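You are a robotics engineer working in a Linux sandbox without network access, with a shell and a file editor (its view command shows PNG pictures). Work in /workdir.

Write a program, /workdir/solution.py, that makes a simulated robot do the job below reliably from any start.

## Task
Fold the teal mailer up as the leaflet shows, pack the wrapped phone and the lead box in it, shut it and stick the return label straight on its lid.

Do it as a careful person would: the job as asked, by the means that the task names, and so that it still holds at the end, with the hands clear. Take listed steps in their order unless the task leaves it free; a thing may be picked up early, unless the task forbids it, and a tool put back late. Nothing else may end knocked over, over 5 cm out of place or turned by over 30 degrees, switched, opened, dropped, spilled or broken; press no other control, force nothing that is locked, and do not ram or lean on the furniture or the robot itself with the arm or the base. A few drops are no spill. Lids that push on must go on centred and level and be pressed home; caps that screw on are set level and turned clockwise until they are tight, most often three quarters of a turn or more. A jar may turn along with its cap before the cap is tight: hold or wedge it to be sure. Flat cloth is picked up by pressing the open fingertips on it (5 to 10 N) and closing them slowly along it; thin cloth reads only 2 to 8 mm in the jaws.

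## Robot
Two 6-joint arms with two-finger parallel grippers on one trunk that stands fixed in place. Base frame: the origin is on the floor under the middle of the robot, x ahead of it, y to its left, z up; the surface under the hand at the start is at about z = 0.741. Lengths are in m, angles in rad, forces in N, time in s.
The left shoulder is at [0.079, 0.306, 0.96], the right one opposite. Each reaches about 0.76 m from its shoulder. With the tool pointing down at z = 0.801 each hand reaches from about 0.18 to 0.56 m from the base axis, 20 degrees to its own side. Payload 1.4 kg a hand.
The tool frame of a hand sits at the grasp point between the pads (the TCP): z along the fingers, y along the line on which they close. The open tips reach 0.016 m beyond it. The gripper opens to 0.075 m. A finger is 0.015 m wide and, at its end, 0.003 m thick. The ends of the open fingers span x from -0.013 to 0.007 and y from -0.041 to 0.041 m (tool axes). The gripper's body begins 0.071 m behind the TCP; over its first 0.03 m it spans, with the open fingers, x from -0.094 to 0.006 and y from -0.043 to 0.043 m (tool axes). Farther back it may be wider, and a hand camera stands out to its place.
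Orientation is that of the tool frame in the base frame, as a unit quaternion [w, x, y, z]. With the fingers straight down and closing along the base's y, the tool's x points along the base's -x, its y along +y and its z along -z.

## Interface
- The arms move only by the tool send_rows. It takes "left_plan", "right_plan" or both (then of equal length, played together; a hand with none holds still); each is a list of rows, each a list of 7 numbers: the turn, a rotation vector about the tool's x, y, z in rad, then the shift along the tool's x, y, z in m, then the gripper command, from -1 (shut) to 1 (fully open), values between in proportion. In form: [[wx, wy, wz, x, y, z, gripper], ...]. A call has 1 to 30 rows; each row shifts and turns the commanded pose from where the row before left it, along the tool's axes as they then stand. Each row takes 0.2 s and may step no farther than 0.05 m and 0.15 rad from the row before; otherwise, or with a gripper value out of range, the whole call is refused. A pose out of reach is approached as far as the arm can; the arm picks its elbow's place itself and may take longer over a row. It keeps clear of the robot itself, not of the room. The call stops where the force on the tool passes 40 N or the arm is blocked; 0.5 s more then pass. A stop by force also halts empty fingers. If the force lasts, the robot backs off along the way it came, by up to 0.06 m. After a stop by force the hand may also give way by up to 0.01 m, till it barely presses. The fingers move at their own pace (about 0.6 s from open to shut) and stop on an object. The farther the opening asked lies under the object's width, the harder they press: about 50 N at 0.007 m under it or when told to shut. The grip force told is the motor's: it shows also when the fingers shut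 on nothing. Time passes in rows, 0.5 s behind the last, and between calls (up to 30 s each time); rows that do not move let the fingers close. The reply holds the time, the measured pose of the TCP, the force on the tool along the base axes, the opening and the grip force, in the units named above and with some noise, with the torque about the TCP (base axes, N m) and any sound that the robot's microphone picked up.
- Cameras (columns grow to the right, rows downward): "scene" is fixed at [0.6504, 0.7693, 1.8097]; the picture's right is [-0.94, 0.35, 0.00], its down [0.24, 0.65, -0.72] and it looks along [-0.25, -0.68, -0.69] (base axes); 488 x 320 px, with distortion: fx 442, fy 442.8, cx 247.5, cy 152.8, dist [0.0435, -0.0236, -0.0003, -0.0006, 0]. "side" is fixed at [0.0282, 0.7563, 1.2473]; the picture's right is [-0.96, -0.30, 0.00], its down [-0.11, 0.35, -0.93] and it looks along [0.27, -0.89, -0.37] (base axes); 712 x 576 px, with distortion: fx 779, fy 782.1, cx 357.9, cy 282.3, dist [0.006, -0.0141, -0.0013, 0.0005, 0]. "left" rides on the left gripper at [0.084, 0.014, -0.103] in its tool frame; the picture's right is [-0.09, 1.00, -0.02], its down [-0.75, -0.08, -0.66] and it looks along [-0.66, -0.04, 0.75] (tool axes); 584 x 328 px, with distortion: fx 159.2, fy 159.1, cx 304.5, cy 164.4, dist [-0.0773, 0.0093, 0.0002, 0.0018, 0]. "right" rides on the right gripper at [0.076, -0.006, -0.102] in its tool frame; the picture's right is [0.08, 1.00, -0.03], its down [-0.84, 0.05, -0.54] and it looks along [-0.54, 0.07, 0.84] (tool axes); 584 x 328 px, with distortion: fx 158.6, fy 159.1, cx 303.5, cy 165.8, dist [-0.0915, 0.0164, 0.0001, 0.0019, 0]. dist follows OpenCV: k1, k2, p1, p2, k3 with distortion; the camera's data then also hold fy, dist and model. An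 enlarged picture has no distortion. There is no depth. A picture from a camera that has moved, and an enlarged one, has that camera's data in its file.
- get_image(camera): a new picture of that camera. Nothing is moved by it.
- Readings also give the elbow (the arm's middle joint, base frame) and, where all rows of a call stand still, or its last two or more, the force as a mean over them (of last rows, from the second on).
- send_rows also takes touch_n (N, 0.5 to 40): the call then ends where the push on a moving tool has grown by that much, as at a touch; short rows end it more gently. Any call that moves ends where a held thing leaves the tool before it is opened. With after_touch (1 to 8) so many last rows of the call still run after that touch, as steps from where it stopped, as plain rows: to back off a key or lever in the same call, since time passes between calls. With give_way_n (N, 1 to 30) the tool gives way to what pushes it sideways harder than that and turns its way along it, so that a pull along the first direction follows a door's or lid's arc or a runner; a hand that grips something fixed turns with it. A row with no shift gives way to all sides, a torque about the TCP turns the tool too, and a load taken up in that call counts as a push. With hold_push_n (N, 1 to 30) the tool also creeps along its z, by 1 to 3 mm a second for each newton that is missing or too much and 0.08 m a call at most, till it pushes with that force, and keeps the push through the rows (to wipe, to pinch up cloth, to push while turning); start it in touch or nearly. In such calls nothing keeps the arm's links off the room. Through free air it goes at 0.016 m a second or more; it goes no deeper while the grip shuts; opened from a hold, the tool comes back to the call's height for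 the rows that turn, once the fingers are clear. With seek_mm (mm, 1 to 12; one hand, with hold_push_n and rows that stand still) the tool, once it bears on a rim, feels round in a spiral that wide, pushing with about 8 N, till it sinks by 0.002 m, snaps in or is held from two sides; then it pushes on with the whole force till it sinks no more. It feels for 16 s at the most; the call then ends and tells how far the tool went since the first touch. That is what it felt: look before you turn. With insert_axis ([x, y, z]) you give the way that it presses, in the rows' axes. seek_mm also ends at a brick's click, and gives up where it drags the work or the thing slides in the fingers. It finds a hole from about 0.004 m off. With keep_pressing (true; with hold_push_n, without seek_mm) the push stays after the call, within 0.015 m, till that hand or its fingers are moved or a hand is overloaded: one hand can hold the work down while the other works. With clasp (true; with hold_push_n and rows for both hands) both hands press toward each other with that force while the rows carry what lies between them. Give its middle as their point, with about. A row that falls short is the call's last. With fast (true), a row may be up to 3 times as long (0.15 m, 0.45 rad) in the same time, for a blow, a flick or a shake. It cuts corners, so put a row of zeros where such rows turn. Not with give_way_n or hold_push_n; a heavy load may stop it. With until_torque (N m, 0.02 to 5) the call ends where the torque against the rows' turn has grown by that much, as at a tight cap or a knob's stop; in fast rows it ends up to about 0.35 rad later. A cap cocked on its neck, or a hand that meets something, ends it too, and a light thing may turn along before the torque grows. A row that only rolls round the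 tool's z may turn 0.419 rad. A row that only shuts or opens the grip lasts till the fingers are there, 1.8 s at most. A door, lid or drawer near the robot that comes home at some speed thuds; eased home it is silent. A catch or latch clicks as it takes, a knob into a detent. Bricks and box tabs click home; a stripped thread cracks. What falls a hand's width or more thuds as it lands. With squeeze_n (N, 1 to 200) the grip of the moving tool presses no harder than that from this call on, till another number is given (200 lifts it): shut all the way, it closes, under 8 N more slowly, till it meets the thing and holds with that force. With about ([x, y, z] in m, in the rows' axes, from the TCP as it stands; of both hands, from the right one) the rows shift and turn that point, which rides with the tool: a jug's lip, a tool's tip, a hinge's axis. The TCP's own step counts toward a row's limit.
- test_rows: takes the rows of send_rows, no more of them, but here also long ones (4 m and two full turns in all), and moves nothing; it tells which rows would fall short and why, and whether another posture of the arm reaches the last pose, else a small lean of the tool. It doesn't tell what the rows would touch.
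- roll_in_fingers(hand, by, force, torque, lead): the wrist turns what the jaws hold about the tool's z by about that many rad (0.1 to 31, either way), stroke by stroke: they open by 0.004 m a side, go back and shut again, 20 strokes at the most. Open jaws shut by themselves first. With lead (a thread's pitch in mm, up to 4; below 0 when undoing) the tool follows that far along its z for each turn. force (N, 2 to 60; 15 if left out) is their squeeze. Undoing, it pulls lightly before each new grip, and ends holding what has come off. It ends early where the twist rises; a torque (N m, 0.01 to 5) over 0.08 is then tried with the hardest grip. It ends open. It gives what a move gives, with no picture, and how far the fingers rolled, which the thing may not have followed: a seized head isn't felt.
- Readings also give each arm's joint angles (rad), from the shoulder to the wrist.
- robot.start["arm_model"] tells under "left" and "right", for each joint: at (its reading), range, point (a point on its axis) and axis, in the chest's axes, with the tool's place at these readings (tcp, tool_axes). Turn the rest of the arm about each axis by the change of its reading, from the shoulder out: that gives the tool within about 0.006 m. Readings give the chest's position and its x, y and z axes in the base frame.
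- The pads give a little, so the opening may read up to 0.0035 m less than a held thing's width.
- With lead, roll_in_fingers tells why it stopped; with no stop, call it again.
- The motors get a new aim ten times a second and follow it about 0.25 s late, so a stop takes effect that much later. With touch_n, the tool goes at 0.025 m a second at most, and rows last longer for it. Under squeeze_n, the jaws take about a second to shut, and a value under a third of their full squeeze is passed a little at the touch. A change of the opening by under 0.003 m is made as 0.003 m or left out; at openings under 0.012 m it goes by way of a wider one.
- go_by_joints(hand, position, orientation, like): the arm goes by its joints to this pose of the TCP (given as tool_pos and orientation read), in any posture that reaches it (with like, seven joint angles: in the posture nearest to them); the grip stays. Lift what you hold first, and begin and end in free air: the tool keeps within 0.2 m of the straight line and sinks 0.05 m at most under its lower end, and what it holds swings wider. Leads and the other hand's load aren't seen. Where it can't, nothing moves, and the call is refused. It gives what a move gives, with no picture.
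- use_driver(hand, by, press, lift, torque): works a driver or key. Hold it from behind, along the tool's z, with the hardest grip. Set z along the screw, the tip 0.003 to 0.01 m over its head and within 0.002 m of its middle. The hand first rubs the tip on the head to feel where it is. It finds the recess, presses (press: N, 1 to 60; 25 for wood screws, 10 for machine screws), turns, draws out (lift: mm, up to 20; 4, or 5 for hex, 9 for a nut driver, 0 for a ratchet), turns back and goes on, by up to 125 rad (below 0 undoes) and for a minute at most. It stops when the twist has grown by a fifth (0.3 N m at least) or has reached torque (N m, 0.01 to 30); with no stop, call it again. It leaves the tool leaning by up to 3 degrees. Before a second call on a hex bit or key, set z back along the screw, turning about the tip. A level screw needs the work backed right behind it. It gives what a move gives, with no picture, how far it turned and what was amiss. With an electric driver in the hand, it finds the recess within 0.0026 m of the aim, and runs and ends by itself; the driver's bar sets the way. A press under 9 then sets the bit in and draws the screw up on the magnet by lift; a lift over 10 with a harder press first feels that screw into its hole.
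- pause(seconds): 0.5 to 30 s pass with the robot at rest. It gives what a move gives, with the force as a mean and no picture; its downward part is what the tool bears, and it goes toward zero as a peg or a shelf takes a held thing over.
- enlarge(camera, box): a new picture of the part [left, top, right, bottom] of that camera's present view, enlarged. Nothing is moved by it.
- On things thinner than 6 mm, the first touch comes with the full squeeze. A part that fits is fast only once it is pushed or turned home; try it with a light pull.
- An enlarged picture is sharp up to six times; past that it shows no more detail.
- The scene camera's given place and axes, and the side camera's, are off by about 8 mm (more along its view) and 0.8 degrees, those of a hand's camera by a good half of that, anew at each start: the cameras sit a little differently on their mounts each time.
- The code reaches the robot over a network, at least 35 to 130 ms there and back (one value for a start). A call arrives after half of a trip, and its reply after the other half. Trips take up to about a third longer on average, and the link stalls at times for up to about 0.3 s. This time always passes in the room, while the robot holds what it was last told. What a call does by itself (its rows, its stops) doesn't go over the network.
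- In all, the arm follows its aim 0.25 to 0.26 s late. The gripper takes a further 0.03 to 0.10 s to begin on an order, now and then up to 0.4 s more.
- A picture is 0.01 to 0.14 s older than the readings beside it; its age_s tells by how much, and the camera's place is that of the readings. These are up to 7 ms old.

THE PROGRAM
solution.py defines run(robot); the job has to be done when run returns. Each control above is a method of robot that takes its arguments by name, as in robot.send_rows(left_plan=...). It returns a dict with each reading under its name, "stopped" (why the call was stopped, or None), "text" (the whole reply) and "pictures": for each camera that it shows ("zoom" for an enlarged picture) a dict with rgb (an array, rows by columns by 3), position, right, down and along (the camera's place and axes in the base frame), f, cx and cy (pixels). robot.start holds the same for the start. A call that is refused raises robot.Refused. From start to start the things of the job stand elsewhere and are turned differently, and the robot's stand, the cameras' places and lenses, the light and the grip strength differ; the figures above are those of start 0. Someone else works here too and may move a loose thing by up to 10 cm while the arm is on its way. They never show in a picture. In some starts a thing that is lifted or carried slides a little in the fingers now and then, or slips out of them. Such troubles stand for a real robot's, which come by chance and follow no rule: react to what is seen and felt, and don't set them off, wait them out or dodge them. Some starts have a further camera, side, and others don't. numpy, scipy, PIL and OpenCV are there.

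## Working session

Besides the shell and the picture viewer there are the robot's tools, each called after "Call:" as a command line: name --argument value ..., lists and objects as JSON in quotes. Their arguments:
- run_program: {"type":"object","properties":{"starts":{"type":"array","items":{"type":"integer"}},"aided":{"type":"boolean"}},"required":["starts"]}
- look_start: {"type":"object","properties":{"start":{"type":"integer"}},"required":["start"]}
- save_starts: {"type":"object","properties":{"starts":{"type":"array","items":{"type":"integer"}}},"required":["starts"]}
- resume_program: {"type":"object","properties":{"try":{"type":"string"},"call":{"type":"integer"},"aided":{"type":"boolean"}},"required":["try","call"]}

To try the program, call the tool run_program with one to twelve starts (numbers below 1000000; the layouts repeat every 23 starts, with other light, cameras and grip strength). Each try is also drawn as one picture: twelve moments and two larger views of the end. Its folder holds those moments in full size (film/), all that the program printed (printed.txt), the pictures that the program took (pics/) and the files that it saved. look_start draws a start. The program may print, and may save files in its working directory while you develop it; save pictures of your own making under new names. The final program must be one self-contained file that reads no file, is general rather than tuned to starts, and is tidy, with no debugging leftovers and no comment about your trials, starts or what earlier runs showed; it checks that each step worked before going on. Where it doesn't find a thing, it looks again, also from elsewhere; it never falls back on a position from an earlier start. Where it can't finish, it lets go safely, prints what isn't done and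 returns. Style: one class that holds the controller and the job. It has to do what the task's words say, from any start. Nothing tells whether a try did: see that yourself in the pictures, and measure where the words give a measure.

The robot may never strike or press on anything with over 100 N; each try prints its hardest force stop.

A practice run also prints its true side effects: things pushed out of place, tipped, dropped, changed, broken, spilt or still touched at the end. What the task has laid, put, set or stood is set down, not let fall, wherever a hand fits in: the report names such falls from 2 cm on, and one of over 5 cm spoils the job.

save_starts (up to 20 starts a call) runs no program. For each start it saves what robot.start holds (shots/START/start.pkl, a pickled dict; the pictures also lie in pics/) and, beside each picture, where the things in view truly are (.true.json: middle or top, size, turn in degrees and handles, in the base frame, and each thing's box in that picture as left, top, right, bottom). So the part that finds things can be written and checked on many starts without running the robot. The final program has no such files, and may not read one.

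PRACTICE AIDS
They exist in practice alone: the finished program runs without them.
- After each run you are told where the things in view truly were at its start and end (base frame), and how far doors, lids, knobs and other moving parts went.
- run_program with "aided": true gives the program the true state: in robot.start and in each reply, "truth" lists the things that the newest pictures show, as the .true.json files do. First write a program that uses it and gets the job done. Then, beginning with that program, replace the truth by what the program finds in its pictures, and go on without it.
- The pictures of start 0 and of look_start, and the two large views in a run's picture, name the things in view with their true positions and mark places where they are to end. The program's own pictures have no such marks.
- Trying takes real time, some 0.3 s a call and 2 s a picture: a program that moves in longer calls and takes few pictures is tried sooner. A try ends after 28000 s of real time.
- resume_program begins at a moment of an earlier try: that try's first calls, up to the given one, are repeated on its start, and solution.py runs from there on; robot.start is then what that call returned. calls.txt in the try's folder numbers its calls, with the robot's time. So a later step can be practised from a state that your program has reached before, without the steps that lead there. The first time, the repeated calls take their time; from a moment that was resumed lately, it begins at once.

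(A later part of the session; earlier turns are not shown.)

Call:
run_program --starts '[24,26,30,27,28,32,34,35,37,39,40,41]' --aided true

```text
start 24: the program ran to its end; ended at 1248 s after 836 calls; force stops 0; side effects: none; picture: runs/118_start24/film.png
truly, at the start (base frame, m): teal mailer middle [0.42, -0.058, 0.734], turned -49.0 degrees; wrapped phone middle [0.592, 0.211, 0.743], turned -107.0 degrees; teal mailer inside top [0.423, -0.055, 0.735], turned -49.0 degrees; lead box middle [0.364, 0.282, 0.744], turned 158.0 degrees; return label middle [0.577, -0.269, 0.808], turned -122.0 degrees; teal mailer left inner wall middle [0.301, 0.08, 0.734], turned to -0.0 degrees (shut 90.0, open 0.0); teal mailer front wall middle [0.356, -0.113, 0.734], turned to -0.0 degrees (shut 90.0, open 0.0); teal mailer left wall top middle [0.321, 0.057, 0.734], turned to -0.0 degrees (shut 90.0, open 0.0); teal mailer left outer wall middle [0.342, 0.033, 0.734], turned to 0.0 degrees (shut 90.0, open 0.0); teal mailer left front ear middle [0.283, -0.027, 0.734], turned to 0.0 degrees (shut 90.0, open 0.0); teal mailer left back ear middle [0.409, 0.082, 0.734], turned to 0.0 degrees (shut 90.0, open 0.0); teal mailer right front ear middle [0.431, -0.198, 0.734], turned to -0.0 degrees (shut 90.0, open 0.0); teal mailer left lid wing middle [0.481, 0.133, 0.734], turned to 0.0 degrees (shut 90.0, open 0.0); teal mailer right outer wall middle [0.499, -0.148, 0.734], turned to -0.0 degrees (shut 90.0, open 0.0); teal mailer back wall middle [0.485, -0.002, 0.734], turned to -0.0 degrees (shut 90.0, open 0.0); teal mailer right wall top middle [0.519, -0.172, 0.734], turned to -0.0 degrees (shut 90.0, open 0.0)
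truly, at the end (base frame, m): teal mailer middle [0.425, 0.107, 0.734], turned -91.0 degrees; wrapped phone middle [0.422, 0.112, 0.743], turned -91.0 degrees; teal mailer inside top [0.429, 0.107, 0.735], turned -91.0 degrees; lead box middle [0.418, 0.111, 0.763], turned 91.0 degrees; return label middle [0.429, 0.086, 0.791], turned -91.0 degrees; teal mailer left wall top middle [0.427, 0.195, 0.792], turned to 87.9 degrees (shut 90.0, open 0.0); teal mailer right wall top middle [0.423, 0.018, 0.792], turned to 89.5 degrees (shut 90.0, open 0.0); teal mailer left front ear middle [0.395, 0.196, 0.762], turned to 89.5 degrees (shut 90.0, open 0.0); teal mailer right front ear middle [0.392, 0.019, 0.762], turned to 89.5 degrees (shut 90.0, open 0.0); teal mailer left outer wall middle [0.427, 0.198, 0.763], turned to 89.6 degrees (shut 90.0, open 0.0); teal mailer left lid wing middle [0.427, 0.19, 0.768], turned to 88.5 degrees (shut 90.0, open 0.0); teal mailer right outer wall middle [0.423, 0.016, 0.763], turned to 89.6 degrees (shut 90.0, open 0.0); teal mailer left inner wall middle [0.427, 0.193, 0.764], turned to 92.0 degrees (shut 90.0, open 0.0); teal mailer right lid wing middle [0.423, 0.025, 0.768], turned to 91.3 degrees (shut 90.0, open 0.0); teal mailer right inner wall middle [0.423, 0.021, 0.764], turned to 90.4 degrees (shut 90.0, open 0.0); teal mailer left back ear middle [0.458, 0.195, 0.761], turned to 89.5 degrees (shut 90.0, open 0.0)
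truly, parts that move: teal mailer left inner wall turns from 90 (shut) to 0 (open) degrees: -0 at the start, -0 to 107.1 on the way, 92 at the end; teal mailer front wall turns from 90 (shut) to 0 (open) degrees: -0 at the start, -0 to 147.4 on the way, 89.4 at the end; teal mailer left wall top turns from 90 (shut) to 0 (open) degrees: -0 at the start, -0 to 103.5 on the way, 87.9 at the end; teal mailer left outer wall turns from 90 (shut) to 0 (open) degrees: 0 at the start, 0 to 90.5 on the way, 89.6 at the end; teal mailer left front ear turns from 90 (shut) to 0 (open) degrees: 0 at the start, -22.7 to 149.7 on the way, 89.5 at the end; teal mailer left back ear turns from 90 (shut) to 0 (open) degrees: 0 at the start, -17.2 to 156.6 on the way, 89.5 at the end; teal mailer right front ear turns from 90 (shut) to 0 (open) degrees: -0 at the start, -22.7 to 153.1 on the way, 89.5 at the end; teal mailer left lid wing turns from 90 (shut) to 0 (open) degrees: 0 at the start, -26.9 to 155.4 on the way, 88.5 at the end

start 26: the program ran to its end; ended at 1230 s after 835 calls; force stops 0; side effects: none; picture: runs/118_start26/film.png
truly, at the start (base frame, m): teal mailer middle [0.32, -0.077, 0.74], turned -74.0 degrees; wrapped phone middle [0.576, 0.203, 0.747], turned 28.0 degrees; teal mailer inside top [0.324, -0.076, 0.741], turned -74.0 degrees; lead box middle [0.429, 0.212, 0.749], turned -87.0 degrees; return label middle [0.403, -0.345, 0.814], turned -67.0 degrees; teal mailer left inner wall middle [0.27, 0.098, 0.74], turned to 0.0 degrees (shut 90.0, open 0.0); teal mailer left wall top middle [0.279, 0.068, 0.74], turned to 0.0 degrees (shut 90.0, open 0.0); teal mailer left outer wall middle [0.287, 0.038, 0.74], turned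 to -0.0 degrees (shut 90.0, open 0.0); teal mailer left back ear middle [0.369, 0.055, 0.74], turned to 0.0 degrees (shut 90.0, open 0.0); teal mailer right front ear middle [0.271, -0.209, 0.74], turned to -0.0 degrees (shut 90.0, open 0.0); teal mailer right outer wall middle [0.353, -0.192, 0.74], turned to -0.0 degrees (shut 90.0, open 0.0); teal mailer front wall middle [0.239, -0.1, 0.74], turned to 0.0 degrees (shut 90.0, open 0.0); teal mailer right wall top middle [0.362, -0.222, 0.74], turned to 0.0 degrees (shut 90.0, open 0.0); teal mailer right inner wall middle [0.37, -0.252, 0.74], turned to 0.0 degrees (shut 90.0, open 0.0); teal mailer right back ear middle [0.432, -0.163, 0.74], turned to 0.0 degrees (shut 90.0, open 0.0); teal mailer left front ear middle [0.209, 0.009, 0.74], turned to -0.0 degrees (shut 90.0, open 0.0)
truly, at the end (base frame, m): teal mailer middle [0.426, 0.099, 0.74], turned -94.0 degrees; wrapped phone middle [0.424, 0.103, 0.749], turned 86.0 degrees; teal mailer inside top [0.43, 0.098, 0.741], turned -94.0 degrees; lead box middle [0.419, 0.106, 0.768], turned -93.0 degrees; return label middle [0.427, 0.079, 0.797], turned -93.0 degrees; teal mailer right wall top middle [0.419, 0.01, 0.798], turned to 88.2 degrees (shut 90.0, open 0.0); teal mailer left wall top middle [0.432, 0.187, 0.798], turned to 88.3 degrees (shut 90.0, open 0.0); teal mailer right front ear middle [0.388, 0.012, 0.767], turned to 89.5 degrees (shut 90.0, open 0.0); teal mailer left front ear middle [0.4, 0.189, 0.767], turned to 89.5 degrees (shut 90.0, open 0.0); teal mailer right outer wall middle [0.419, 0.008, 0.769], turned to 89.6 degrees (shut 90.0, open 0.0); teal mailer right lid wing middle [0.42, 0.017, 0.774], turned to 92.7 degrees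 (shut 90.0, open 0.0); teal mailer right inner wall middle [0.42, 0.013, 0.769], turned to 91.8 degrees (shut 90.0, open 0.0); teal mailer left outer wall middle [0.432, 0.189, 0.769], turned to 89.6 degrees (shut 90.0, open 0.0); teal mailer left lid wing middle [0.431, 0.181, 0.774], turned to 89.6 degrees (shut 90.0, open 0.0); teal mailer left inner wall middle [0.432, 0.185, 0.769], turned to 91.6 degrees (shut 90.0, open 0.0); teal mailer right back ear middle [0.45, 0.008, 0.767], turned to 89.5 degrees (shut 90.0, open 0.0)
truly, parts that move: teal mailer left inner wall turns from 90 (shut) to 0 (open) degrees: 0 at the start, 0 to 106.4 on the way, 91.6 at the end; teal mailer left wall top turns from 90 (shut) to 0 (open) degrees: 0 at the start, 0 to 103 on the way, 88.3 at the end; teal mailer left outer wall turns from 90 (shut) to 0 (open) degrees: -0 at the start, -0 to 90.4 on the way, 89.6 at the end; teal mailer left back ear turns from 90 (shut) to 0 (open) degrees: 0 at the start, -19.1 to 148.7 on the way, 89.5 at the end; teal mailer right front ear turns from 90 (shut) to 0 (open) degrees: -0 at the start, -18.8 to 149.3 on the way, 89.5 at the end; teal mailer right outer wall turns from 90 (shut) to 0 (open) degrees: -0 at the start, -0 to 90.4 on the way, 89.6 at the end; teal mailer front wall turns from 90 (shut) to 0 (open) degrees: 0 at the start, 0 to 146.1 on the way, 89.4 at the end; teal mailer right wall top turns from 90 (shut) to 0 (open) degrees: 0 at the start, 0 to 103.8 on the way, 88.2 at the end

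start 30: the program ran to its end; ended at 1553 s after 955 calls; force stops 0; side effects: none; picture: runs/118_start30/film.png
truly, at the start (base frame, m): teal mailer middle [0.333, 0.009, 0.749], turned -100.0 degrees; wrapped phone middle [0.435, 0.205, 0.758], turned -160.0 degrees; teal mailer inside top [0.336, 0.008, 0.75], turned -100.0 degrees; lead box middle [0.236, 0.217, 0.757], turned -21.0 degrees; return label middle [0.515, -0.289, 0.823], turned -116.0 degrees; teal mailer right outer wall middle [0.312, -0.109, 0.749], turned to -0.0 degrees (shut 90.0, open 0.0); teal mailer left inner wall middle [0.364, 0.188, 0.749], turned to 0.0 degrees (shut 90.0, open 0.0); teal mailer right wall top middle [0.306, -0.14, 0.749], turned to -0.0 degrees (shut 90.0, open 0.0); teal mailer left wall top middle [0.359, 0.158, 0.749], turned to -0.0 degrees (shut 90.0, open 0.0); teal mailer right inner wall middle [0.301, -0.171, 0.749], turned to -0.0 degrees (shut 90.0, open 0.0); teal mailer left outer wall middle [0.353, 0.127, 0.749], turned to -0.0 degrees (shut 90.0, open 0.0); teal mailer right front ear middle [0.231, -0.088, 0.749], turned to -0.0 degrees (shut 90.0, open 0.0); teal mailer right back ear middle [0.395, -0.117, 0.749], turned to 0.0 degrees (shut 90.0, open 0.0); teal mailer left front ear middle [0.27, 0.134, 0.749], turned to -0.0 degrees (shut 90.0, open 0.0); teal mailer front wall middle [0.249, 0.023, 0.749], turned to -0.0 degrees (shut 90.0, open 0.0); teal mailer back wall middle [0.416, -0.006, 0.749], turned to 0.0 degrees (shut 90.0, open 0.0)
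truly, at the end (base frame, m): teal mailer middle [0.422, 0.104, 0.749], turned -91.0 degrees; wrapped phone middle [0.429, 0.103, 0.758], turned -87.0 degrees; teal mailer inside top [0.426, 0.104, 0.75], turned -91.0 degrees; lead box middle [0.425, 0.107, 0.776], turned -89.0 degrees; return label middle [0.421, 0.085, 0.806], turned -90.0 degrees; teal mailer left wall top middle [0.424, 0.193, 0.807], turned to 88.0 degrees (shut 90.0, open 0.0); teal mailer right wall top middle [0.42, 0.015, 0.807], turned to 89.3 degrees (shut 90.0, open 0.0); teal mailer left front ear middle [0.392, 0.193, 0.776], turned to 89.5 degrees (shut 90.0, open 0.0); teal mailer right front ear middle [0.388, 0.016, 0.776], turned to 89.5 degrees (shut 90.0, open 0.0); teal mailer left outer wall middle [0.424, 0.195, 0.778], turned to 89.6 degrees (shut 90.0, open 0.0); teal mailer right outer wall middle [0.419, 0.013, 0.778], turned to 89.6 degrees (shut 90.0, open 0.0); teal mailer left lid wing middle [0.423, 0.186, 0.783], turned to 90.3 degrees (shut 90.0, open 0.0); teal mailer right lid wing middle [0.419, 0.021, 0.783], turned to 88.3 degrees (shut 90.0, open 0.0); teal mailer left inner wall middle [0.424, 0.19, 0.778], turned to 91.8 degrees (shut 90.0, open 0.0); teal mailer right inner wall middle [0.42, 0.018, 0.778], turned to 90.6 degrees (shut 90.0, open 0.0); teal mailer left back ear middle [0.455, 0.192, 0.776], turned to 89.5 degrees (shut 90.0, open 0.0)
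truly, parts that move: teal mailer right outer wall turns from 90 (shut) to 0 (open) degrees: -0 at the start, -0 to 90.4 on the way, 89.6 at the end; teal mailer left inner wall turns from 90 (shut) to 0 (open) degrees: 0 at the start, 0 to 106.1 on the way, 91.8 at the end; teal mailer right wall top turns from 90 (shut) to 0 (open) degrees: -0 at the start, -0 to 103.6 on the way, 89.3 at the end; teal mailer left wall top turns from 90 (shut) to 0 (open) degrees: -0 at the start, -0 to 102.6 on the way, 88 at the end; teal mailer right inner wall turns from 90 (shut) to 0 (open) degrees: -0 at the start, -0 to 107.2 on the way, 90.6 at the end; teal mailer left outer wall turns from 90 (shut) to 0 (open) degrees: -0 at the start, -0 to 90.5 on the way, 89.6 at the end; teal mailer right front ear turns from 90 (shut) to 0 (open) degrees: -0 at the start, -16.9 to 148.1 on the way, 89.5 at the end; teal mailer right back ear turns from 90 (shut) to 0 (open) degrees: 0 at the start, -8.7 to 150.3 on the way, 89.5 at the end

start 27: the program ran to its end; ended at 1384 s after 909 calls; force stops 0; side effects: none; picture: runs/118_start27/film.png
truly, at the start (base frame, m): teal mailer middle [0.435, -0.017, 0.735], turned -128.0 degrees; wrapped phone middle [0.63, 0.184, 0.742], turned 178.0 degrees; teal mailer inside top [0.438, -0.019, 0.736], turned -128.0 degrees; lead box middle [0.507, 0.249, 0.743], turned -175.0 degrees; return label middle [0.609, -0.317, 0.809], turned -79.0 degrees; teal mailer right inner wall middle [0.323, -0.16, 0.735], turned to 0.0 degrees (shut 90.0, open 0.0); teal mailer right wall top middle [0.342, -0.136, 0.735], turned to 0.0 degrees (shut 90.0, open 0.0); teal mailer right outer wall middle [0.361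, -0.111, 0.735], turned to -0.0 degrees (shut 90.0, open 0.0); teal mailer right front ear middle [0.3, -0.055, 0.735], turned to -0.0 degrees (shut 90.0, open 0.0); teal mailer right back ear middle [0.431, -0.157, 0.735], turned to 0.0 degrees (shut 90.0, open 0.0); teal mailer front wall middle [0.368, 0.035, 0.735], turned to 0.0 degrees (shut 90.0, open 0.0); teal mailer right lid wing middle [0.505, -0.204, 0.735], turned to 0.0 degrees (shut 90.0, open 0.0); teal mailer back wall middle [0.502, -0.069, 0.735], turned to -0.0 degrees (shut 90.0, open 0.0); teal mailer lid middle [0.568, -0.121, 0.735], turned to -0.0 degrees (shut 90.0, open 0.0); green wide plug middle [0.369, -0.427, 0.738], turned 150.0 degrees; teal mailer left front ear middle [0.439, 0.124, 0.735], turned to -0.0 degrees (shut 90.0, open 0.0)
truly, at the end (base frame, m): teal mailer middle [0.425, 0.108, 0.735], turned -90.0 degrees; wrapped phone middle [0.426, 0.108, 0.744], turned 92.0 degrees; teal mailer inside top [0.429, 0.108, 0.736], turned -90.0 degrees; lead box middle [0.423, 0.113, 0.762], turned -89.0 degrees; return label middle [0.419, 0.096, 0.792], turned -88.0 degrees; teal mailer left wall top middle [0.425, 0.197, 0.793], turned to 88.5 degrees (shut 90.0, open 0.0); teal mailer right wall top middle [0.426, 0.019, 0.793], turned to 89.6 degrees (shut 90.0, open 0.0); teal mailer left front ear middle [0.393, 0.196, 0.762], turned to 89.5 degrees (shut 90.0, open 0.0); teal mailer right front ear middle [0.394, 0.019, 0.762], turned to 89.5 degrees (shut 90.0, open 0.0); teal mailer left outer wall middle [0.425, 0.199, 0.764], turned to 89.6 degrees (shut 90.0, open 0.0); teal mailer right outer wall middle [0.426, 0.017, 0.764], turned to 89.6 degrees (shut 90.0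, open 0.0); teal mailer left lid wing middle [0.425, 0.19, 0.769], turned to 91.1 degrees (shut 90.0, open 0.0); teal mailer left inner wall middle [0.425, 0.194, 0.764], turned to 91.5 degrees (shut 90.0, open 0.0); teal mailer right lid wing middle [0.426, 0.026, 0.769], turned to 91.0 degrees (shut 90.0, open 0.0); teal mailer right inner wall middle [0.426, 0.022, 0.764], turned to 90.4 degrees (shut 90.0, open 0.0); teal mailer left back ear middle [0.456, 0.197, 0.762], turned to 89.5 degrees (shut 90.0, open 0.0)
truly, parts that move: teal mailer right inner wall turns from 90 (shut) to 0 (open) degrees: 0 at the start, 0 to 106 on the way, 90.4 at the end; teal mailer right wall top turns from 90 (shut) to 0 (open) degrees: 0 at the start, 0 to 104.1 on the way, 89.6 at the end; teal mailer right outer wall turns from 90 (shut) to 0 (open) degrees: -0 at the start, -0 to 90.4 on the way, 89.6 at the end; teal mailer right front ear turns from 90 (shut) to 0 (open) degrees: -0 at the start, -17.8 to 149.9 on the way, 89.5 at the end; teal mailer right back ear turns from 90 (shut) to 0 (open) degrees: 0 at the start, -9.5 to 152.5 on the way, 89.5 at the end; teal mailer front wall turns from 90 (shut) to 0 (open) degrees: 0 at the start, 0 to 145.7 on the way, 89.4 at the end; teal mailer right lid wing turns from 90 (shut) to 0 (open) degrees: 0 at the start, -2.6 to 158.4 on the way, 91 at the end; teal mailer back wall turns from 90 (shut) to 0 (open) degrees: -0 at the start, -0 to 150.8 on the way, 90.7 at the end

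start 28: the program ran to its end; ended at 1182 s after 781 calls; force stops 0; side effects: none; picture: runs/118_start28/film.png
truly, at the start (base frame, m): teal mailer middle [0.491, 0.044, 0.747], turned -100.0 degrees; wrapped phone middle [0.649, 0.201, 0.756], turned -59.0 degrees; teal mailer inside top [0.495, 0.043, 0.748], turned -100.0 degrees; lead box middle [0.503, 0.232, 0.758], turned 179.0 degrees; return label middle [0.56, -0.257, 0.821], turned -119.0 degrees; teal mailer left front ear middle [0.428, 0.169, 0.747], turned to -0.0 degrees (shut 90.0, open 0.0); teal mailer right front ear middle [0.39, -0.053, 0.748], turned to -0.0 degrees (shut 90.0, open 0.0); teal mailer left wall top middle [0.517, 0.193, 0.747], turned to -0.0 degrees (shut 90.0, open 0.0); teal mailer left inner wall middle [0.522, 0.223, 0.747], turned to -0.0 degrees (shut 90.0, open 0.0); teal mailer left outer wall middle [0.512, 0.162, 0.747], turned to -0.0 degrees (shut 90.0, open 0.0); teal mailer front wall middle [0.408, 0.058, 0.747], turned to 0.0 degrees (shut 90.0, open 0.0); teal mailer right wall top middle [0.465, -0.105, 0.747], turned to -0.0 degrees (shut 90.0, open 0.0); teal mailer right outer wall middle [0.471, -0.074, 0.747], turned to -0.0 degrees (shut 90.0, open 0.0); teal mailer right inner wall middle [0.46, -0.136, 0.747], turned to -0.0 degrees (shut 90.0, open 0.0); teal mailer left back ear middle [0.593, 0.141, 0.747], turned to 0.0 degrees (shut 90.0, open 0.0); teal mailer right back ear middle [0.554, -0.082, 0.747], turned to 0.0 degrees (shut 90.0, open 0.0)
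truly, at the end (base frame, m): teal mailer middle [0.426, 0.105, 0.747], turned -92.0 degrees; wrapped phone middle [0.432, 0.107, 0.757], turned -91.0 degrees; teal mailer inside top [0.43, 0.105, 0.748], turned -92.0 degrees; lead box middle [0.426, 0.106, 0.775], turned 89.0 degrees; return label middle [0.428, 0.086, 0.805], turned -91.0 degrees; teal mailer left wall top middle [0.43, 0.194, 0.805], turned to 88.2 degrees (shut 90.0, open 0.0); teal mailer right wall top middle [0.423, 0.016, 0.806], turned to 88.0 degrees (shut 90.0, open 0.0); teal mailer left front ear middle [0.398, 0.195, 0.775], turned to 89.5 degrees (shut 90.0, open 0.0); teal mailer right front ear middle [0.392, 0.017, 0.775], turned to 89.5 degrees (shut 90.0, open 0.0); teal mailer left outer wall middle [0.43, 0.196, 0.777], turned to 89.6 degrees (shut 90.0, open 0.0); teal mailer right outer wall middle [0.423, 0.014, 0.777], turned to 89.6 degrees (shut 90.0, open 0.0); teal mailer left lid wing middle [0.429, 0.187, 0.782], turned to 90.1 degrees (shut 90.0, open 0.0); teal mailer left inner wall middle [0.43, 0.191, 0.777], turned to 91.7 degrees (shut 90.0, open 0.0); teal mailer right lid wing middle [0.423, 0.023, 0.782], turned to 90.7 degrees (shut 90.0, open 0.0); teal mailer right inner wall middle [0.423, 0.019, 0.777], turned to 91.9 degrees (shut 90.0, open 0.0); teal mailer left back ear middle [0.461, 0.192, 0.774], turned to 89.5 degrees (shut 90.0, open 0.0)
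truly, parts that move: teal mailer left front ear turns from 90 (shut) to 0 (open) degrees: -0 at the start, -17.3 to 151.2 on the way, 89.5 at the end; teal mailer right front ear turns from 90 (shut) to 0 (open) degrees: -0 at the start, -17.3 to 149 on the way, 89.5 at the end; teal mailer left wall top turns from 90 (shut) to 0 (open) degrees: -0 at the start, -0 to 103 on the way, 88.2 at the end; teal mailer left inner wall turns from 90 (shut) to 0 (open) degrees: -0 at the start, -0 to 102.7 on the way, 91.7 at the end; teal mailer left outer wall turns from 90 (shut) to 0 (open) degrees: -0 at the start, -0 to 90.4 on the way, 89.6 at the end; teal mailer front wall turns from 90 (shut) to 0 (open) degrees: 0 at the start, 0 to 145.5 on the way, 89.4 at the end; teal mailer right wall top turns from 90 (shut) to 0 (open) degrees: -0 at the start, -0 to 102.4 on the way, 88 at the end; teal mailer right outer wall turns from 90 (shut) to 0 (open) degrees: -0 at the start, -0 to 90.4 on the way, 89.6 at the end

start 32: the program ran to its end; ended at 1335 s after 863 calls; force stops 1, the hardest at 40 N; side effects: none; picture: runs/118_start32/film.png
truly, at the start (base frame, m): teal mailer middle [0.28, -0.035, 0.745], turned -114.0 degrees; wrapped phone middle [0.454, 0.212, 0.752], turned -122.0 degrees; teal mailer inside top [0.284, -0.037, 0.746], turned -114.0 degrees; lead box middle [0.306, 0.288, 0.754], turned -31.0 degrees; return label middle [0.339, -0.304, 0.819], turned -105.0 degrees; teal mailer right back ear middle [0.31, -0.173, 0.745], turned to 0.0 degrees (shut 90.0, open 0.0); teal mailer right lid wing middle [0.393, -0.2, 0.745], turned to 0.0 degrees (shut 90.0, open 0.0); teal mailer left inner wall middle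 [0.354, 0.131, 0.745], turned to 0.0 degrees (shut 90.0, open 0.0); label feeder middle [0.376, -0.314, 0.781], turned -105.0 degrees; teal mailer left wall top middle [0.342, 0.103, 0.745], turned to 0.0 degrees (shut 90.0, open 0.0); teal mailer back wall middle [0.358, -0.07, 0.745], turned to -0.0 degrees (shut 90.0, open 0.0); teal mailer lid middle [0.434, -0.104, 0.745], turned to -0.0 degrees (shut 90.0, open 0.0); teal mailer right outer wall middle [0.231, -0.145, 0.745], turned to -0.0 degrees (shut 90.0, open 0.0); teal mailer left outer wall middle [0.329, 0.074, 0.745], turned to -0.0 degrees (shut 90.0, open 0.0); teal mailer right wall top middle [0.218, -0.174, 0.745], turned to 0.0 degrees (shut 90.0, open 0.0); teal mailer left front ear middle [0.25, 0.102, 0.745], turned to -0.0 degrees (shut 90.0, open 0.0)
truly, at the end (base frame, m): teal mailer middle [0.421, 0.104, 0.745], turned -91.0 degrees; wrapped phone middle [0.425, 0.105, 0.754], turned -93.0 degrees; teal mailer inside top [0.425, 0.104, 0.746], turned -91.0 degrees; lead box middle [0.414, 0.102, 0.772], turned -96.0 degrees; return label middle [0.422, 0.09, 0.802], turned -91.0 degrees; teal mailer left wall top middle [0.422, 0.193, 0.803], turned to 88.8 degrees (shut 90.0, open 0.0); teal mailer right wall top middle [0.419, 0.016, 0.803], turned to 88.5 degrees (shut 90.0, open 0.0); teal mailer left front ear middle [0.391, 0.193, 0.772], turned to 89.5 degrees (shut 90.0, open 0.0); teal mailer left outer wall middle [0.422, 0.195, 0.774], turned to 89.6 degrees (shut 90.0, open 0.0); teal mailer right outer wall middle [0.419, 0.013, 0.774], turned to 89.6 degrees (shut 90.0, open 0.0); teal mailer left lid wing middle [0.422, 0.186, 0.779], turned to 92.0 degrees (shut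 90.0, open 0.0); teal mailer left inner wall middle [0.422, 0.19, 0.774], turned to 91.1 degrees (shut 90.0, open 0.0); teal mailer right lid wing middle [0.419, 0.021, 0.779], turned to 88.3 degrees (shut 90.0, open 0.0); teal mailer right inner wall middle [0.419, 0.018, 0.774], turned to 91.4 degrees (shut 90.0, open 0.0); teal mailer left back ear middle [0.453, 0.192, 0.772], turned to 89.5 degrees (shut 90.0, open 0.0); teal mailer right back ear middle [0.45, 0.015, 0.772], turned to 89.5 degrees (shut 90.0, open 0.0)
truly, parts that move: teal mailer right back ear turns from 90 (shut) to 0 (open) degrees: 0 at the start, -7.6 to 151.3 on the way, 89.5 at the end; teal mailer right lid wing turns from 90 (shut) to 0 (open) degrees: 0 at the start, -3.6 to 155.9 on the way, 88.3 at the end; teal mailer left inner wall turns from 90 (shut) to 0 (open) degrees: 0 at the start, 0 to 107.2 on the way, 91.1 at the end; teal mailer left wall top turns from 90 (shut) to 0 (open) degrees: 0 at the start, 0 to 99.9 on the way, 88.8 at the end; teal mailer back wall turns from 90 (shut) to 0 (open) degrees: -0 at the start, -0 to 147.4 on the way, 90.8 at the end; teal mailer lid turns from 90 (shut) to 0 (open) degrees: -0 at the start, -9.9 to 91.5 on the way, 91.4 at the end; teal mailer right outer wall turns from 90 (shut) to 0 (open) degrees: -0 at the start, -0 to 90.5 on the way, 89.6 at the end; teal mailer left outer wall turns from 90 (shut) to 0 (open) degrees: -0 at the start, -0 to 90.8 on the way, 89.6 at the end

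start 34: the program ran to its end; ended at 1427 s after 921 calls; force stops 0; side effects: none; picture: runs/118_start34/film.png
truly, at the start (base frame, m): teal mailer middle [0.351, 0.054, 0.739], turned -125.0 degrees; wrapped phone middle [0.531, 0.224, 0.747], turned -98.0 degrees; teal mailer inside top [0.354, 0.052, 0.74], turned -125.0 degrees; lead box middle [0.294, 0.258, 0.748], turned -169.0 degrees; return label middle [0.525, -0.25, 0.812], turned -115.0 degrees; teal mailer right back ear middle [0.354, -0.086, 0.738], turned to 0.0 degrees (shut 90.0, open 0.0); teal mailer right wall top middle [0.264, -0.07, 0.739], turned to -0.0 degrees (shut 90.0, open 0.0); teal mailer right outer wall middle [0.282, -0.044, 0.739], turned to -0.0 degrees (shut 90.0, open 0.0); teal mailer right inner wall middle [0.246, -0.095, 0.739], turned to -0.0 degrees (shut 90.0, open 0.0); teal mailer right lid wing middle [0.431, -0.129, 0.738], turned to 0.0 degrees (shut 90.0, open 0.0); teal mailer right front ear middle [0.218, 0.01, 0.739], turned to -0.0 degrees (shut 90.0, open 0.0); teal mailer back wall middle [0.42, 0.006, 0.738], turned to 0.0 degrees (shut 90.0, open 0.0); teal mailer left front ear middle [0.347, 0.195, 0.739], turned to -0.0 degrees (shut 90.0, open 0.0); teal mailer front wall middle [0.281, 0.103, 0.739], turned to -0.0 degrees (shut 90.0, open 0.0); teal mailer lid middle [0.489, -0.043, 0.738], turned to -0.0 degrees (shut 90.0, open 0.0); teal mailer left outer wall middle [0.42, 0.153, 0.739], turned to -0.0 degrees (shut 90.0, open 0.0)
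truly, at the end (base frame, m): teal mailer middle [0.419, 0.108, 0.738], turned -90.0 degrees; wrapped phone middle [0.423, 0.113, 0.748], turned -91.0 degrees; teal mailer inside top [0.423, 0.108, 0.739], turned -90.0 degrees; lead box middle [0.414, 0.114, 0.767], turned -93.0 degrees; return label middle [0.42, 0.093, 0.796], turned -90.0 degrees; teal mailer right wall top middle [0.419, 0.019, 0.796], turned to 89.2 degrees (shut 90.0, open 0.0); teal mailer left wall top middle [0.419, 0.197, 0.796], turned to 88.9 degrees (shut 90.0, open 0.0); teal mailer right front ear middle [0.387, 0.019, 0.766], turned to 89.5 degrees (shut 90.0, open 0.0); teal mailer left front ear middle [0.387, 0.197, 0.766], turned to 89.5 degrees (shut 90.0, open 0.0); teal mailer right outer wall middle [0.419, 0.017, 0.768], turned to 89.6 degrees (shut 90.0, open 0.0); teal mailer right lid wing middle [0.418, 0.025, 0.773], turned to 88.3 degrees (shut 90.0, open 0.0); teal mailer right inner wall middle [0.419, 0.022, 0.768], turned to 90.7 degrees (shut 90.0, open 0.0); teal mailer left outer wall middle [0.419, 0.199, 0.768], turned to 89.6 degrees (shut 90.0, open 0.0); teal mailer left lid wing middle [0.418, 0.19, 0.773], turned to 92.1 degrees (shut 90.0, open 0.0); teal mailer left inner wall middle [0.419, 0.194, 0.768], turned to 91.2 degrees (shut 90.0, open 0.0); teal mailer right back ear middle [0.45, 0.019, 0.765], turned to 89.5 degrees (shut 90.0, open 0.0)
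truly, parts that move: teal mailer right back ear turns from 90 (shut) to 0 (open) degrees: 0 at the start, -9.3 to 152.5 on the way, 89.5 at the end; teal mailer right wall top turns from 90 (shut) to 0 (open) degrees: -0 at the start, -0 to 103.2 on the way, 89.2 at the end; teal mailer right outer wall turns from 90 (shut) to 0 (open) degrees: -0 at the start, -0 to 90.5 on the way, 89.6 at the end; teal mailer right inner wall turns from 90 (shut) to 0 (open) degrees: -0 at the start, -0 to 108.2 on the way, 90.7 at the end; teal mailer right lid wing turns from 90 (shut) to 0 (open) degrees: 0 at the start, -2.9 to 152.8 on the way, 88.3 at the end; teal mailer right front ear turns from 90 (shut) to 0 (open) degrees: -0 at the start, -14.7 to 152.6 on the way, 89.5 at the end; teal mailer back wall turns from 90 (shut) to 0 (open) degrees: 0 at the start, -0.1 to 151 on the way, 90.7 at the end; teal mailer left front ear turns from 90 (shut) to 0 (open) degrees: -0 at the start, -14.7 to 158 on the way, 89.5 at the end

start 35: the program ran to its end; ended at 1267 s after 839 calls; force stops 0; side effects: none; picture: runs/118_start35/film.png
truly, at the start (base frame, m): teal mailer middle [0.407, -0.17, 0.747], turned -101.0 degrees; wrapped phone middle [0.289, 0.092, 0.755], turned 88.0 degrees; teal mailer inside top [0.411, -0.171, 0.748], turned -101.0 degrees; lead box middle [0.562, 0.126, 0.756], turned -24.0 degrees; return label middle [0.534, -0.435, 0.821], turned -103.0 degrees; teal mailer right front ear middle [0.304, -0.265, 0.747], turned to -0.0 degrees (shut 90.0, open 0.0); teal mailer front wall middle [0.324, -0.154, 0.747], turned to 0.0 degrees (shut 90.0, open 0.0); teal mailer right outer wall middle [0.385, -0.288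, 0.747], turned to -0.0 degrees (shut 90.0, open 0.0); teal mailer right wall top middle [0.379, -0.319, 0.747], turned to 0.0 degrees (shut 90.0, open 0.0); teal mailer right inner wall middle [0.373, -0.349, 0.747], turned to 0.0 degrees (shut 90.0, open 0.0); teal mailer right back ear middle [0.468, -0.297, 0.747], turned to 0.0 degrees (shut 90.0, open 0.0); teal mailer back wall middle [0.491, -0.186, 0.747], turned to -0.0 degrees (shut 90.0, open 0.0); teal mailer left front ear middle [0.347, -0.043, 0.747], turned to -0.0 degrees (shut 90.0, open 0.0); teal mailer left outer wall middle [0.43, -0.052, 0.747], turned to -0.0 degrees (shut 90.0, open 0.0); teal mailer left wall top middle [0.436, -0.022, 0.747], turned to 0.0 degrees (shut 90.0, open 0.0); teal mailer right lid wing middle [0.555, -0.305, 0.747], turned to 0.0 degrees (shut 90.0, open 0.0)
truly, at the end (base frame, m): teal mailer middle [0.431, 0.058, 0.747], turned -91.0 degrees; wrapped phone middle [0.433, 0.062, 0.757], turned 83.0 degrees; teal mailer inside top [0.435, 0.058, 0.748], turned -91.0 degrees; lead box middle [0.426, 0.059, 0.775], turned -92.0 degrees; return label middle [0.438, 0.041, 0.805], turned -90.0 degrees; teal mailer left wall top middle [0.432, 0.147, 0.805], turned to 89.8 degrees (shut 90.0, open 0.0); teal mailer left front ear middle [0.4, 0.147, 0.775], turned to 89.5 degrees (shut 90.0, open 0.0); teal mailer right wall top middle [0.43, -0.031, 0.805], turned to 87.9 degrees (shut 90.0, open 0.0); teal mailer right front ear middle [0.398, -0.03, 0.775], turned to 89.5 degrees (shut 90.0, open 0.0); teal mailer left outer wall middle [0.432, 0.149, 0.776], turned to 89.6 degrees (shut 90.0, open 0.0); teal mailer left lid wing middle [0.432, 0.14, 0.781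], turned to 90.3 degrees (shut 90.0, open 0.0); teal mailer left inner wall middle [0.432, 0.144, 0.777], turned to 90.1 degrees (shut 90.0, open 0.0); teal mailer right outer wall middle [0.43, -0.033, 0.776], turned to 89.6 degrees (shut 90.0, open 0.0); teal mailer right lid wing middle [0.429, -0.024, 0.781], turned to 91.8 degrees (shut 90.0, open 0.0); teal mailer right inner wall middle [0.43, -0.028, 0.777], turned to 92.1 degrees (shut 90.0, open 0.0); teal mailer left back ear middle [0.463, 0.146, 0.774], turned to 89.5 degrees (shut 90.0, open 0.0)
truly, parts that move: teal mailer right front ear turns from 90 (shut) to 0 (open) degrees: -0 at the start, -24.7 to 149.9 on the way, 89.5 at the end; teal mailer front wall turns from 90 (shut) to 0 (open) degrees: 0 at the start, 0 to 148.2 on the way, 89.4 at the end; teal mailer right outer wall turns from 90 (shut) to 0 (open) degrees: -0 at the start, -0 to 90.4 on the way, 89.6 at the end; teal mailer right wall top turns from 90 (shut) to 0 (open) degrees: 0 at the start, 0 to 101.1 on the way, 87.9 at the end; teal mailer right inner wall turns from 90 (shut) to 0 (open) degrees: 0 at the start, 0 to 108.3 on the way, 92.1 at the end; teal mailer right back ear turns from 90 (shut) to 0 (open) degrees: 0 at the start, -9.5 to 152.1 on the way, 89.5 at the end; teal mailer back wall turns from 90 (shut) to 0 (open) degrees: -0 at the start, -0 to 151.2 on the way, 90.7 at the end; teal mailer left front ear turns from 90 (shut) to 0 (open) degrees: -0 at the start, -24.7 to 152 on the way, 89.5 at the end

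start 37: the program ran to its end; ended at 585 s after 369 calls; force stops 0; side effects: mailer is still touched; mailer front is still touched; picture: runs/118_start37/film.png
truly, at the start (base frame, m): teal mailer middle [0.36, -0.04, 0.737], turned -100.0 degrees; wrapped phone middle [0.601, 0.161, 0.744], turned -140.0 degrees; teal mailer inside top [0.364, -0.041, 0.738], turned -100.0 degrees; lead box middle [0.392, 0.243, 0.745], turned -154.0 degrees; return label middle [0.521, -0.296, 0.811], turned -110.0 degrees; teal mailer left inner wall middle [0.391, 0.139, 0.737], turned to 0.0 degrees (shut 90.0, open 0.0); teal mailer left wall top middle [0.386, 0.109, 0.737], turned to 0.0 degrees (shut 90.0, open 0.0); teal mailer left front ear middle [0.297, 0.085, 0.737], turned to -0.0 degrees (shut 90.0, open 0.0); teal mailer left outer wall middle [0.381, 0.078, 0.737], turned to -0.0 degrees (shut 90.0, open 0.0); teal mailer right front ear middle [0.258, -0.137, 0.737], turned to -0.0 degrees (shut 90.0, open 0.0); teal mailer right outer wall middle [0.339, -0.159, 0.737], turned to -0.0 degrees (shut 90.0, open 0.0); teal mailer right wall top middle [0.334, -0.189, 0.737], turned to 0.0 degrees (shut 90.0, open 0.0); teal mailer left back ear middle [0.462, 0.057, 0.737], turned to 0.0 degrees (shut 90.0, open 0.0); teal mailer right inner wall middle [0.329, -0.22, 0.737], turned to 0.0 degrees (shut 90.0, open 0.0); teal mailer front wall middle [0.277, -0.026, 0.737], turned to 0.0 degrees (shut 90.0, open 0.0); teal mailer right back ear middle [0.423, -0.166, 0.737], turned to 0.0 degrees (shut 90.0, open 0.0)
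truly, at the end (base frame, m): teal mailer middle [0.438, 0.111, 0.737], turned -89.0 degrees; wrapped phone middle [0.398, 0.43, 0.744], turned -90.0 degrees; teal mailer inside top [0.442, 0.111, 0.738], turned -89.0 degrees; lead box middle [0.305, 0.426, 0.745], turned -90.0 degrees; return label middle [0.521, -0.296, 0.811], turned -110.0 degrees; teal mailer left front ear middle [0.405, 0.199, 0.764], turned to 88.6 degrees (shut 90.0, open 0.0); teal mailer front wall middle [0.382, 0.11, 0.765], turned to 89.3 degrees (shut 90.0, open 0.0); teal mailer left outer wall middle [0.436, 0.231, 0.737], turned to 0.2 degrees (shut 90.0, open 0.0); teal mailer left back ear middle [0.481, 0.201, 0.772], turned to 87.5 degrees (shut 90.0, open 0.0); teal mailer left wall top middle [0.436, 0.262, 0.737], turned to 0.2 degrees (shut 90.0, open 0.0); teal mailer back wall middle [0.506, 0.112, 0.763], turned to 67.0 degrees (shut 90.0, open 0.0); teal mailer left inner wall middle [0.435, 0.293, 0.737], turned to -0.0 degrees (shut 90.0, open 0.0); teal mailer right front ear middle [0.408, 0.02, 0.764], turned to 85.3 degrees (shut 90.0, open 0.0); teal mailer right back ear middle [0.484, 0.022, 0.772], turned to 86.8 degrees (shut 90.0, open 0.0); teal mailer right inner wall middle [0.441, -0.071, 0.738], turned to 1.1 degrees (shut 90.0, open 0.0); teal mailer right outer wall middle [0.44, -0.009, 0.737], turned to 0.2 degrees (shut 90.0, open 0.0)
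truly, parts that move: teal mailer left inner wall turns from 90 (shut) to 0 (open) degrees: 0 at the start, 0 to 0 on the way, -0 at the end; teal mailer left wall top turns from 90 (shut) to 0 (open) degrees: 0 at the start, 0 to 0.2 on the way, 0.2 at the end; teal mailer left front ear turns from 90 (shut) to 0 (open) degrees: -0 at the start, -13.4 to 155 on the way, 88.6 at the end; teal mailer left outer wall turns from 90 (shut) to 0 (open) degrees: -0 at the start, -0 to 1.3 on the way, 0.2 at the end; teal mailer right front ear turns from 90 (shut) to 0 (open) degrees: -0 at the start, -13.4 to 149.2 on the way, 85.3 at the end; teal mailer right outer wall turns from 90 (shut) to 0 (open) degrees: -0 at the start, -0 to 6.9 on the way, 0.2 at the end; teal mailer right wall top turns from 90 (shut) to 0 (open) degrees: 0 at the start, 0 to 2.8 on the way, 1.1 at the end; teal mailer left back ear turns from 90 (shut) to 0 (open) degrees: 0 at the start, -20.7 to 152.6 on the way, 87.5 at the end

start 39: the program ran to its end; ended at 1249 s after 837 calls; force stops 0; side effects: none; picture: runs/118_start39/film.png
truly, at the start (base frame, m): teal mailer middle [0.328, -0.124, 0.746], turned -95.0 degrees; wrapped phone middle [0.524, 0.088, 0.753], turned 173.0 degrees; teal mailer inside top [0.332, -0.124, 0.747], turned -95.0 degrees; lead box middle [0.403, 0.163, 0.755], turned -1.0 degrees; return label middle [0.457, -0.393, 0.82], turned -75.0 degrees; teal mailer right outer wall middle [0.317, -0.243, 0.746], turned to -0.0 degrees (shut 90.0, open 0.0); teal mailer right back ear middle [0.401, -0.244, 0.746], turned to 0.0 degrees (shut 90.0, open 0.0); teal mailer right wall top middle [0.314, -0.275, 0.746], turned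 to 0.0 degrees (shut 90.0, open 0.0); teal mailer back wall middle [0.413, -0.132, 0.746], turned to -0.0 degrees (shut 90.0, open 0.0); teal mailer right front ear middle [0.235, -0.229, 0.746], turned to -0.0 degrees (shut 90.0, open 0.0); teal mailer right inner wall middle [0.312, -0.305, 0.746], turned to 0.0 degrees (shut 90.0, open 0.0); teal mailer front wall middle [0.244, -0.116, 0.746], turned to 0.0 degrees (shut 90.0, open 0.0); teal mailer right lid wing middle [0.489, -0.243, 0.746], turned to 0.0 degrees (shut 90.0, open 0.0); teal mailer lid middle [0.497, -0.139, 0.746], turned to -0.0 degrees (shut 90.0, open 0.0); teal mailer left outer wall middle [0.339, -0.005, 0.746], turned to -0.0 degrees (shut 90.0, open 0.0); teal mailer left back ear middle [0.422, -0.019, 0.746], turned to 0.0 degrees (shut 90.0, open 0.0)
truly, at the end (base frame, m): teal mailer middle [0.433, 0.073, 0.745], turned -92.0 degrees; wrapped phone middle [0.432, 0.073, 0.755], turned 87.0 degrees; teal mailer inside top [0.437, 0.072, 0.746], turned -92.0 degrees; lead box middle [0.434, 0.068, 0.774], turned -97.0 degrees; return label middle [0.433, 0.05, 0.803], turned -92.0 degrees; teal mailer left wall top middle [0.436, 0.161, 0.804], turned to 89.4 degrees (shut 90.0, open 0.0); teal mailer right wall top middle [0.43, -0.016, 0.804], turned to 88.1 degrees (shut 90.0, open 0.0); teal mailer left front ear middle [0.404, 0.162, 0.773], turned to 89.5 degrees (shut 90.0, open 0.0); teal mailer right front ear middle [0.398, -0.015, 0.773], turned to 89.5 degrees (shut 90.0, open 0.0); teal mailer left outer wall middle [0.436, 0.164, 0.775], turned to 89.6 degrees (shut 90.0, open 0.0); teal mailer right outer wall middle [0.429, -0.018, 0.775], turned to 89.6 degrees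 (shut 90.0, open 0.0); teal mailer left lid wing middle [0.435, 0.155, 0.78], turned to 89.1 degrees (shut 90.0, open 0.0); teal mailer left inner wall middle [0.436, 0.159, 0.775], turned to 90.3 degrees (shut 90.0, open 0.0); teal mailer right inner wall middle [0.43, -0.014, 0.775], turned to 91.8 degrees (shut 90.0, open 0.0); teal mailer right lid wing middle [0.429, -0.009, 0.78], turned to 92.5 degrees (shut 90.0, open 0.0); teal mailer left back ear middle [0.467, 0.16, 0.773], turned to 89.5 degrees (shut 90.0, open 0.0)
truly, parts that move: teal mailer right outer wall turns from 90 (shut) to 0 (open) degrees: -0 at the start, -0 to 90.4 on the way, 89.6 at the end; teal mailer right back ear turns from 90 (shut) to 0 (open) degrees: 0 at the start, -7.2 to 150.2 on the way, 89.5 at the end; teal mailer right wall top turns from 90 (shut) to 0 (open) degrees: 0 at the start, 0 to 102.8 on the way, 88.1 at the end; teal mailer back wall turns from 90 (shut) to 0 (open) degrees: -0 at the start, -0 to 147 on the way, 90.7 at the end; teal mailer right front ear turns from 90 (shut) to 0 (open) degrees: -0 at the start, -19.5 to 151.1 on the way, 89.5 at the end; teal mailer right inner wall turns from 90 (shut) to 0 (open) degrees: 0 at the start, 0 to 108 on the way, 91.8 at the end; teal mailer front wall turns from 90 (shut) to 0 (open) degrees: 0 at the start, 0 to 146.4 on the way, 89.4 at the end; teal mailer right lid wing turns from 90 (shut) to 0 (open) degrees: 0 at the start, -3.4 to 158.9 on the way, 92.5 at the end

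start 40: the program ran to its end; ended at 1571 s after 1164 calls; force stops 0; side effects: none; picture: runs/118_start40/film.png
truly, at the start (base frame, m): teal mailer middle [0.326, -0.106, 0.735], turned -107.0 degrees; wrapped phone middle [0.552, 0.179, 0.743], turned -81.0 degrees; teal mailer inside top [0.33, -0.108, 0.736], turned -107.0 degrees; lead box middle [0.452, 0.144, 0.744], turned -60.0 degrees; return label middle [0.547, -0.322, 0.809], turned -118.0 degrees; teal mailer right back ear middle [0.373, -0.239, 0.735], turned to 0.0 degrees (shut 90.0, open 0.0); teal mailer left inner wall middle [0.38, 0.068, 0.735], turned to 0.0 degrees (shut 90.0, open 0.0); teal mailer right outer wall middle [0.291, -0.221, 0.735], turned to -0.0 degrees (shut 90.0, open 0.0); teal mailer back wall middle [0.408, -0.131, 0.735], turned to -0.0 degrees (shut 90.0, open 0.0); teal mailer left wall top middle [0.371, 0.038, 0.735], turned to 0.0 degrees (shut 90.0, open 0.0); teal mailer left front ear middle [0.28, 0.026, 0.735], turned to -0.0 degrees (shut 90.0, open 0.0); teal mailer right wall top middle [0.282, -0.251, 0.735], turned to 0.0 degrees (shut 90.0, open 0.0); teal mailer left outer wall middle [0.361, 0.008, 0.735], turned to -0.0 degrees (shut 90.0, open 0.0); teal mailer right inner wall middle [0.273, -0.28, 0.735], turned to 0.0 degrees (shut 90.0, open 0.0); teal mailer right lid wing middle [0.459, -0.256, 0.735], turned to 0.0 degrees (shut 90.0, open 0.0); teal mailer lid middle [0.488, -0.156, 0.735], turned to -0.0 degrees (shut 90.0, open 0.0)
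truly, at the end (base frame, m): teal mailer middle [0.437, 0.097, 0.735], turned -92.0 degrees; wrapped phone middle [0.434, 0.1, 0.745], turned -94.0 degrees; teal mailer inside top [0.441, 0.097, 0.736], turned -92.0 degrees; lead box middle [0.432, 0.103, 0.763], turned -91.0 degrees; return label middle [0.435, 0.078, 0.793], turned -91.0 degrees; teal mailer left wall top middle [0.441, 0.186, 0.794], turned to 80.9 degrees (shut 90.0, open 0.0); teal mailer right wall top middle [0.434, 0.008, 0.794], turned to 86.1 degrees (shut 90.0, open 0.0); teal mailer left front ear middle [0.408, 0.187, 0.764], turned to 89.5 degrees (shut 90.0, open 0.0); teal mailer right front ear middle [0.401, 0.01, 0.764], turned to 89.5 degrees (shut 90.0, open 0.0); teal mailer left outer wall middle [0.441, 0.188, 0.765], turned to 89.6 degrees (shut 90.0, open 0.0); teal mailer left lid wing middle [0.439, 0.179, 0.77], turned to 90.4 degrees (shut 90.0, open 0.0); teal mailer left inner wall middle [0.44, 0.183, 0.766], turned to 98.3 degrees (shut 90.0, open 0.0); teal mailer right outer wall middle [0.434, 0.006, 0.765], turned to 89.5 degrees (shut 90.0, open 0.0); teal mailer right lid wing middle [0.433, 0.015, 0.77], turned to 90.4 degrees (shut 90.0, open 0.0); teal mailer right inner wall middle [0.434, 0.011, 0.765], turned to 93.1 degrees (shut 90.0, open 0.0); teal mailer left back ear middle [0.471, 0.184, 0.762], turned to 89.5 degrees (shut 90.0, open 0.0)
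truly, parts that move: teal mailer right back ear turns from 90 (shut) to 0 (open) degrees: 0 at the start, -9.7 to 149.9 on the way, 89.5 at the end; teal mailer left inner wall turns from 90 (shut) to 0 (open) degrees: 0 at the start, 0 to 107.7 on the way, 98.3 at the end; teal mailer right outer wall turns from 90 (shut) to 0 (open) degrees: -0 at the start, -0 to 90.4 on the way, 89.5 at the end; teal mailer back wall turns from 90 (shut) to 0 (open) degrees: -0 at the start, -0 to 151.2 on the way, 91.2 at the end; teal mailer left wall top turns from 90 (shut) to 0 (open) degrees: 0 at the start, 0 to 83 on the way, 80.9 at the end; teal mailer left front ear turns from 90 (shut) to 0 (open) degrees: -0 at the start, -6.8 to 157.4 on the way, 89.5 at the end; teal mailer right wall top turns from 90 (shut) to 0 (open) degrees: 0 at the start, 0 to 91.8 on the way, 86.1 at the end; teal mailer left outer wall turns from 90 (shut) to 0 (open) degrees: -0 at the start, -0 to 91.1 on the way, 89.6 at the end

start 41: the program ran to its end; ended at 1321 s after 868 calls; force stops 0; side effects: none; picture: runs/118_start41/film.png
truly, at the start (base frame, m): teal mailer middle [0.338, -0.105, 0.734], turned -84.0 degrees; wrapped phone middle [0.634, 0.129, 0.741], turned 22.0 degrees; teal mailer inside top [0.342, -0.104, 0.735], turned -84.0 degrees; lead box middle [0.483, 0.156, 0.743], turned -136.0 degrees; return label middle [0.488, -0.373, 0.808], turned -86.0 degrees; teal mailer right outer wall middle [0.351, -0.224, 0.734], turned to -0.0 degrees (shut 90.0, open 0.0); teal mailer right wall top middle [0.354, -0.255, 0.734], turned to 0.0 degrees (shut 90.0, open 0.0); teal mailer right front ear middle [0.267, -0.226, 0.734],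 turned to -0.0 degrees (shut 90.0, open 0.0); teal mailer right inner wall middle [0.358, -0.286, 0.734], turned to 0.0 degrees (shut 90.0, open 0.0); teal mailer right back ear middle [0.433, -0.208, 0.734], turned to 0.0 degrees (shut 90.0, open 0.0); teal mailer front wall middle [0.254, -0.114, 0.734], turned to 0.0 degrees (shut 90.0, open 0.0); teal mailer back wall middle [0.422, -0.095, 0.734], turned to -0.0 degrees (shut 90.0, open 0.0); teal mailer right lid wing middle [0.519, -0.189, 0.734], turned to 0.0 degrees (shut 90.0, open 0.0); teal mailer lid middle [0.506, -0.086, 0.734], turned to -0.0 degrees (shut 90.0, open 0.0); label feeder middle [0.526, -0.37, 0.77], turned -86.0 degrees; teal mailer left outer wall middle [0.324, 0.015, 0.734], turned to -0.0 degrees (shut 90.0, open 0.0)
truly, at the end (base frame, m): teal mailer middle [0.424, 0.067, 0.734], turned -93.0 degrees; wrapped phone middle [0.425, 0.069, 0.743], turned 79.0 degrees; teal mailer inside top [0.428, 0.067, 0.735], turned -93.0 degrees; lead box middle [0.415, 0.068, 0.762], turned -99.0 degrees; return label middle [0.428, 0.044, 0.791], turned -94.0 degrees; teal mailer right wall top middle [0.418, -0.022, 0.792], turned to 88.5 degrees (shut 90.0, open 0.0); teal mailer left wall top middle [0.429, 0.155, 0.792], turned to 89.1 degrees (shut 90.0, open 0.0); teal mailer left front ear middle [0.397, 0.157, 0.761], turned to 89.5 degrees (shut 90.0, open 0.0); teal mailer right front ear middle [0.387, -0.02, 0.761], turned to 89.5 degrees (shut 90.0, open 0.0); teal mailer right outer wall middle [0.418, -0.024, 0.763], turned to 89.6 degrees (shut 90.0, open 0.0); teal mailer left outer wall middle [0.429, 0.158, 0.763], turned to 89.6 degrees (shut 90.0, open 0.0); teal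 mailer right inner wall middle [0.418, -0.019, 0.763], turned to 91.3 degrees (shut 90.0, open 0.0); teal mailer left lid wing middle [0.428, 0.149, 0.768], turned to 91.4 degrees (shut 90.0, open 0.0); teal mailer left inner wall middle [0.429, 0.153, 0.763], turned to 90.7 degrees (shut 90.0, open 0.0); teal mailer right lid wing middle [0.418, -0.013, 0.768], turned to 96.2 degrees (shut 90.0, open 0.0); teal mailer right back ear middle [0.449, -0.023, 0.761], turned to 89.5 degrees (shut 90.0, open 0.0)
truly, parts that move: teal mailer right outer wall turns from 90 (shut) to 0 (open) degrees: -0 at the start, -0 to 90.4 on the way, 89.6 at the end; teal mailer right wall top turns from 90 (shut) to 0 (open) degrees: 0 at the start, 0 to 102.9 on the way, 88.5 at the end; teal mailer right front ear turns from 90 (shut) to 0 (open) degrees: -0 at the start, -18.3 to 153.4 on the way, 89.5 at the end; teal mailer right inner wall turns from 90 (shut) to 0 (open) degrees: 0 at the start, 0 to 108.1 on the way, 91.3 at the end; teal mailer right back ear turns from 90 (shut) to 0 (open) degrees: 0 at the start, -8 to 152.2 on the way, 89.5 at the end; teal mailer front wall turns from 90 (shut) to 0 (open) degrees: 0 at the start, 0 to 145.9 on the way, 89.4 at the end; teal mailer back wall turns from 90 (shut) to 0 (open) degrees: -0 at the start, -0 to 150.4 on the way, 90.7 at the end; teal mailer right lid wing turns from 90 (shut) to 0 (open) degrees: 0 at the start, -4.1 to 165.4 on the way, 96.2 at the end
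```

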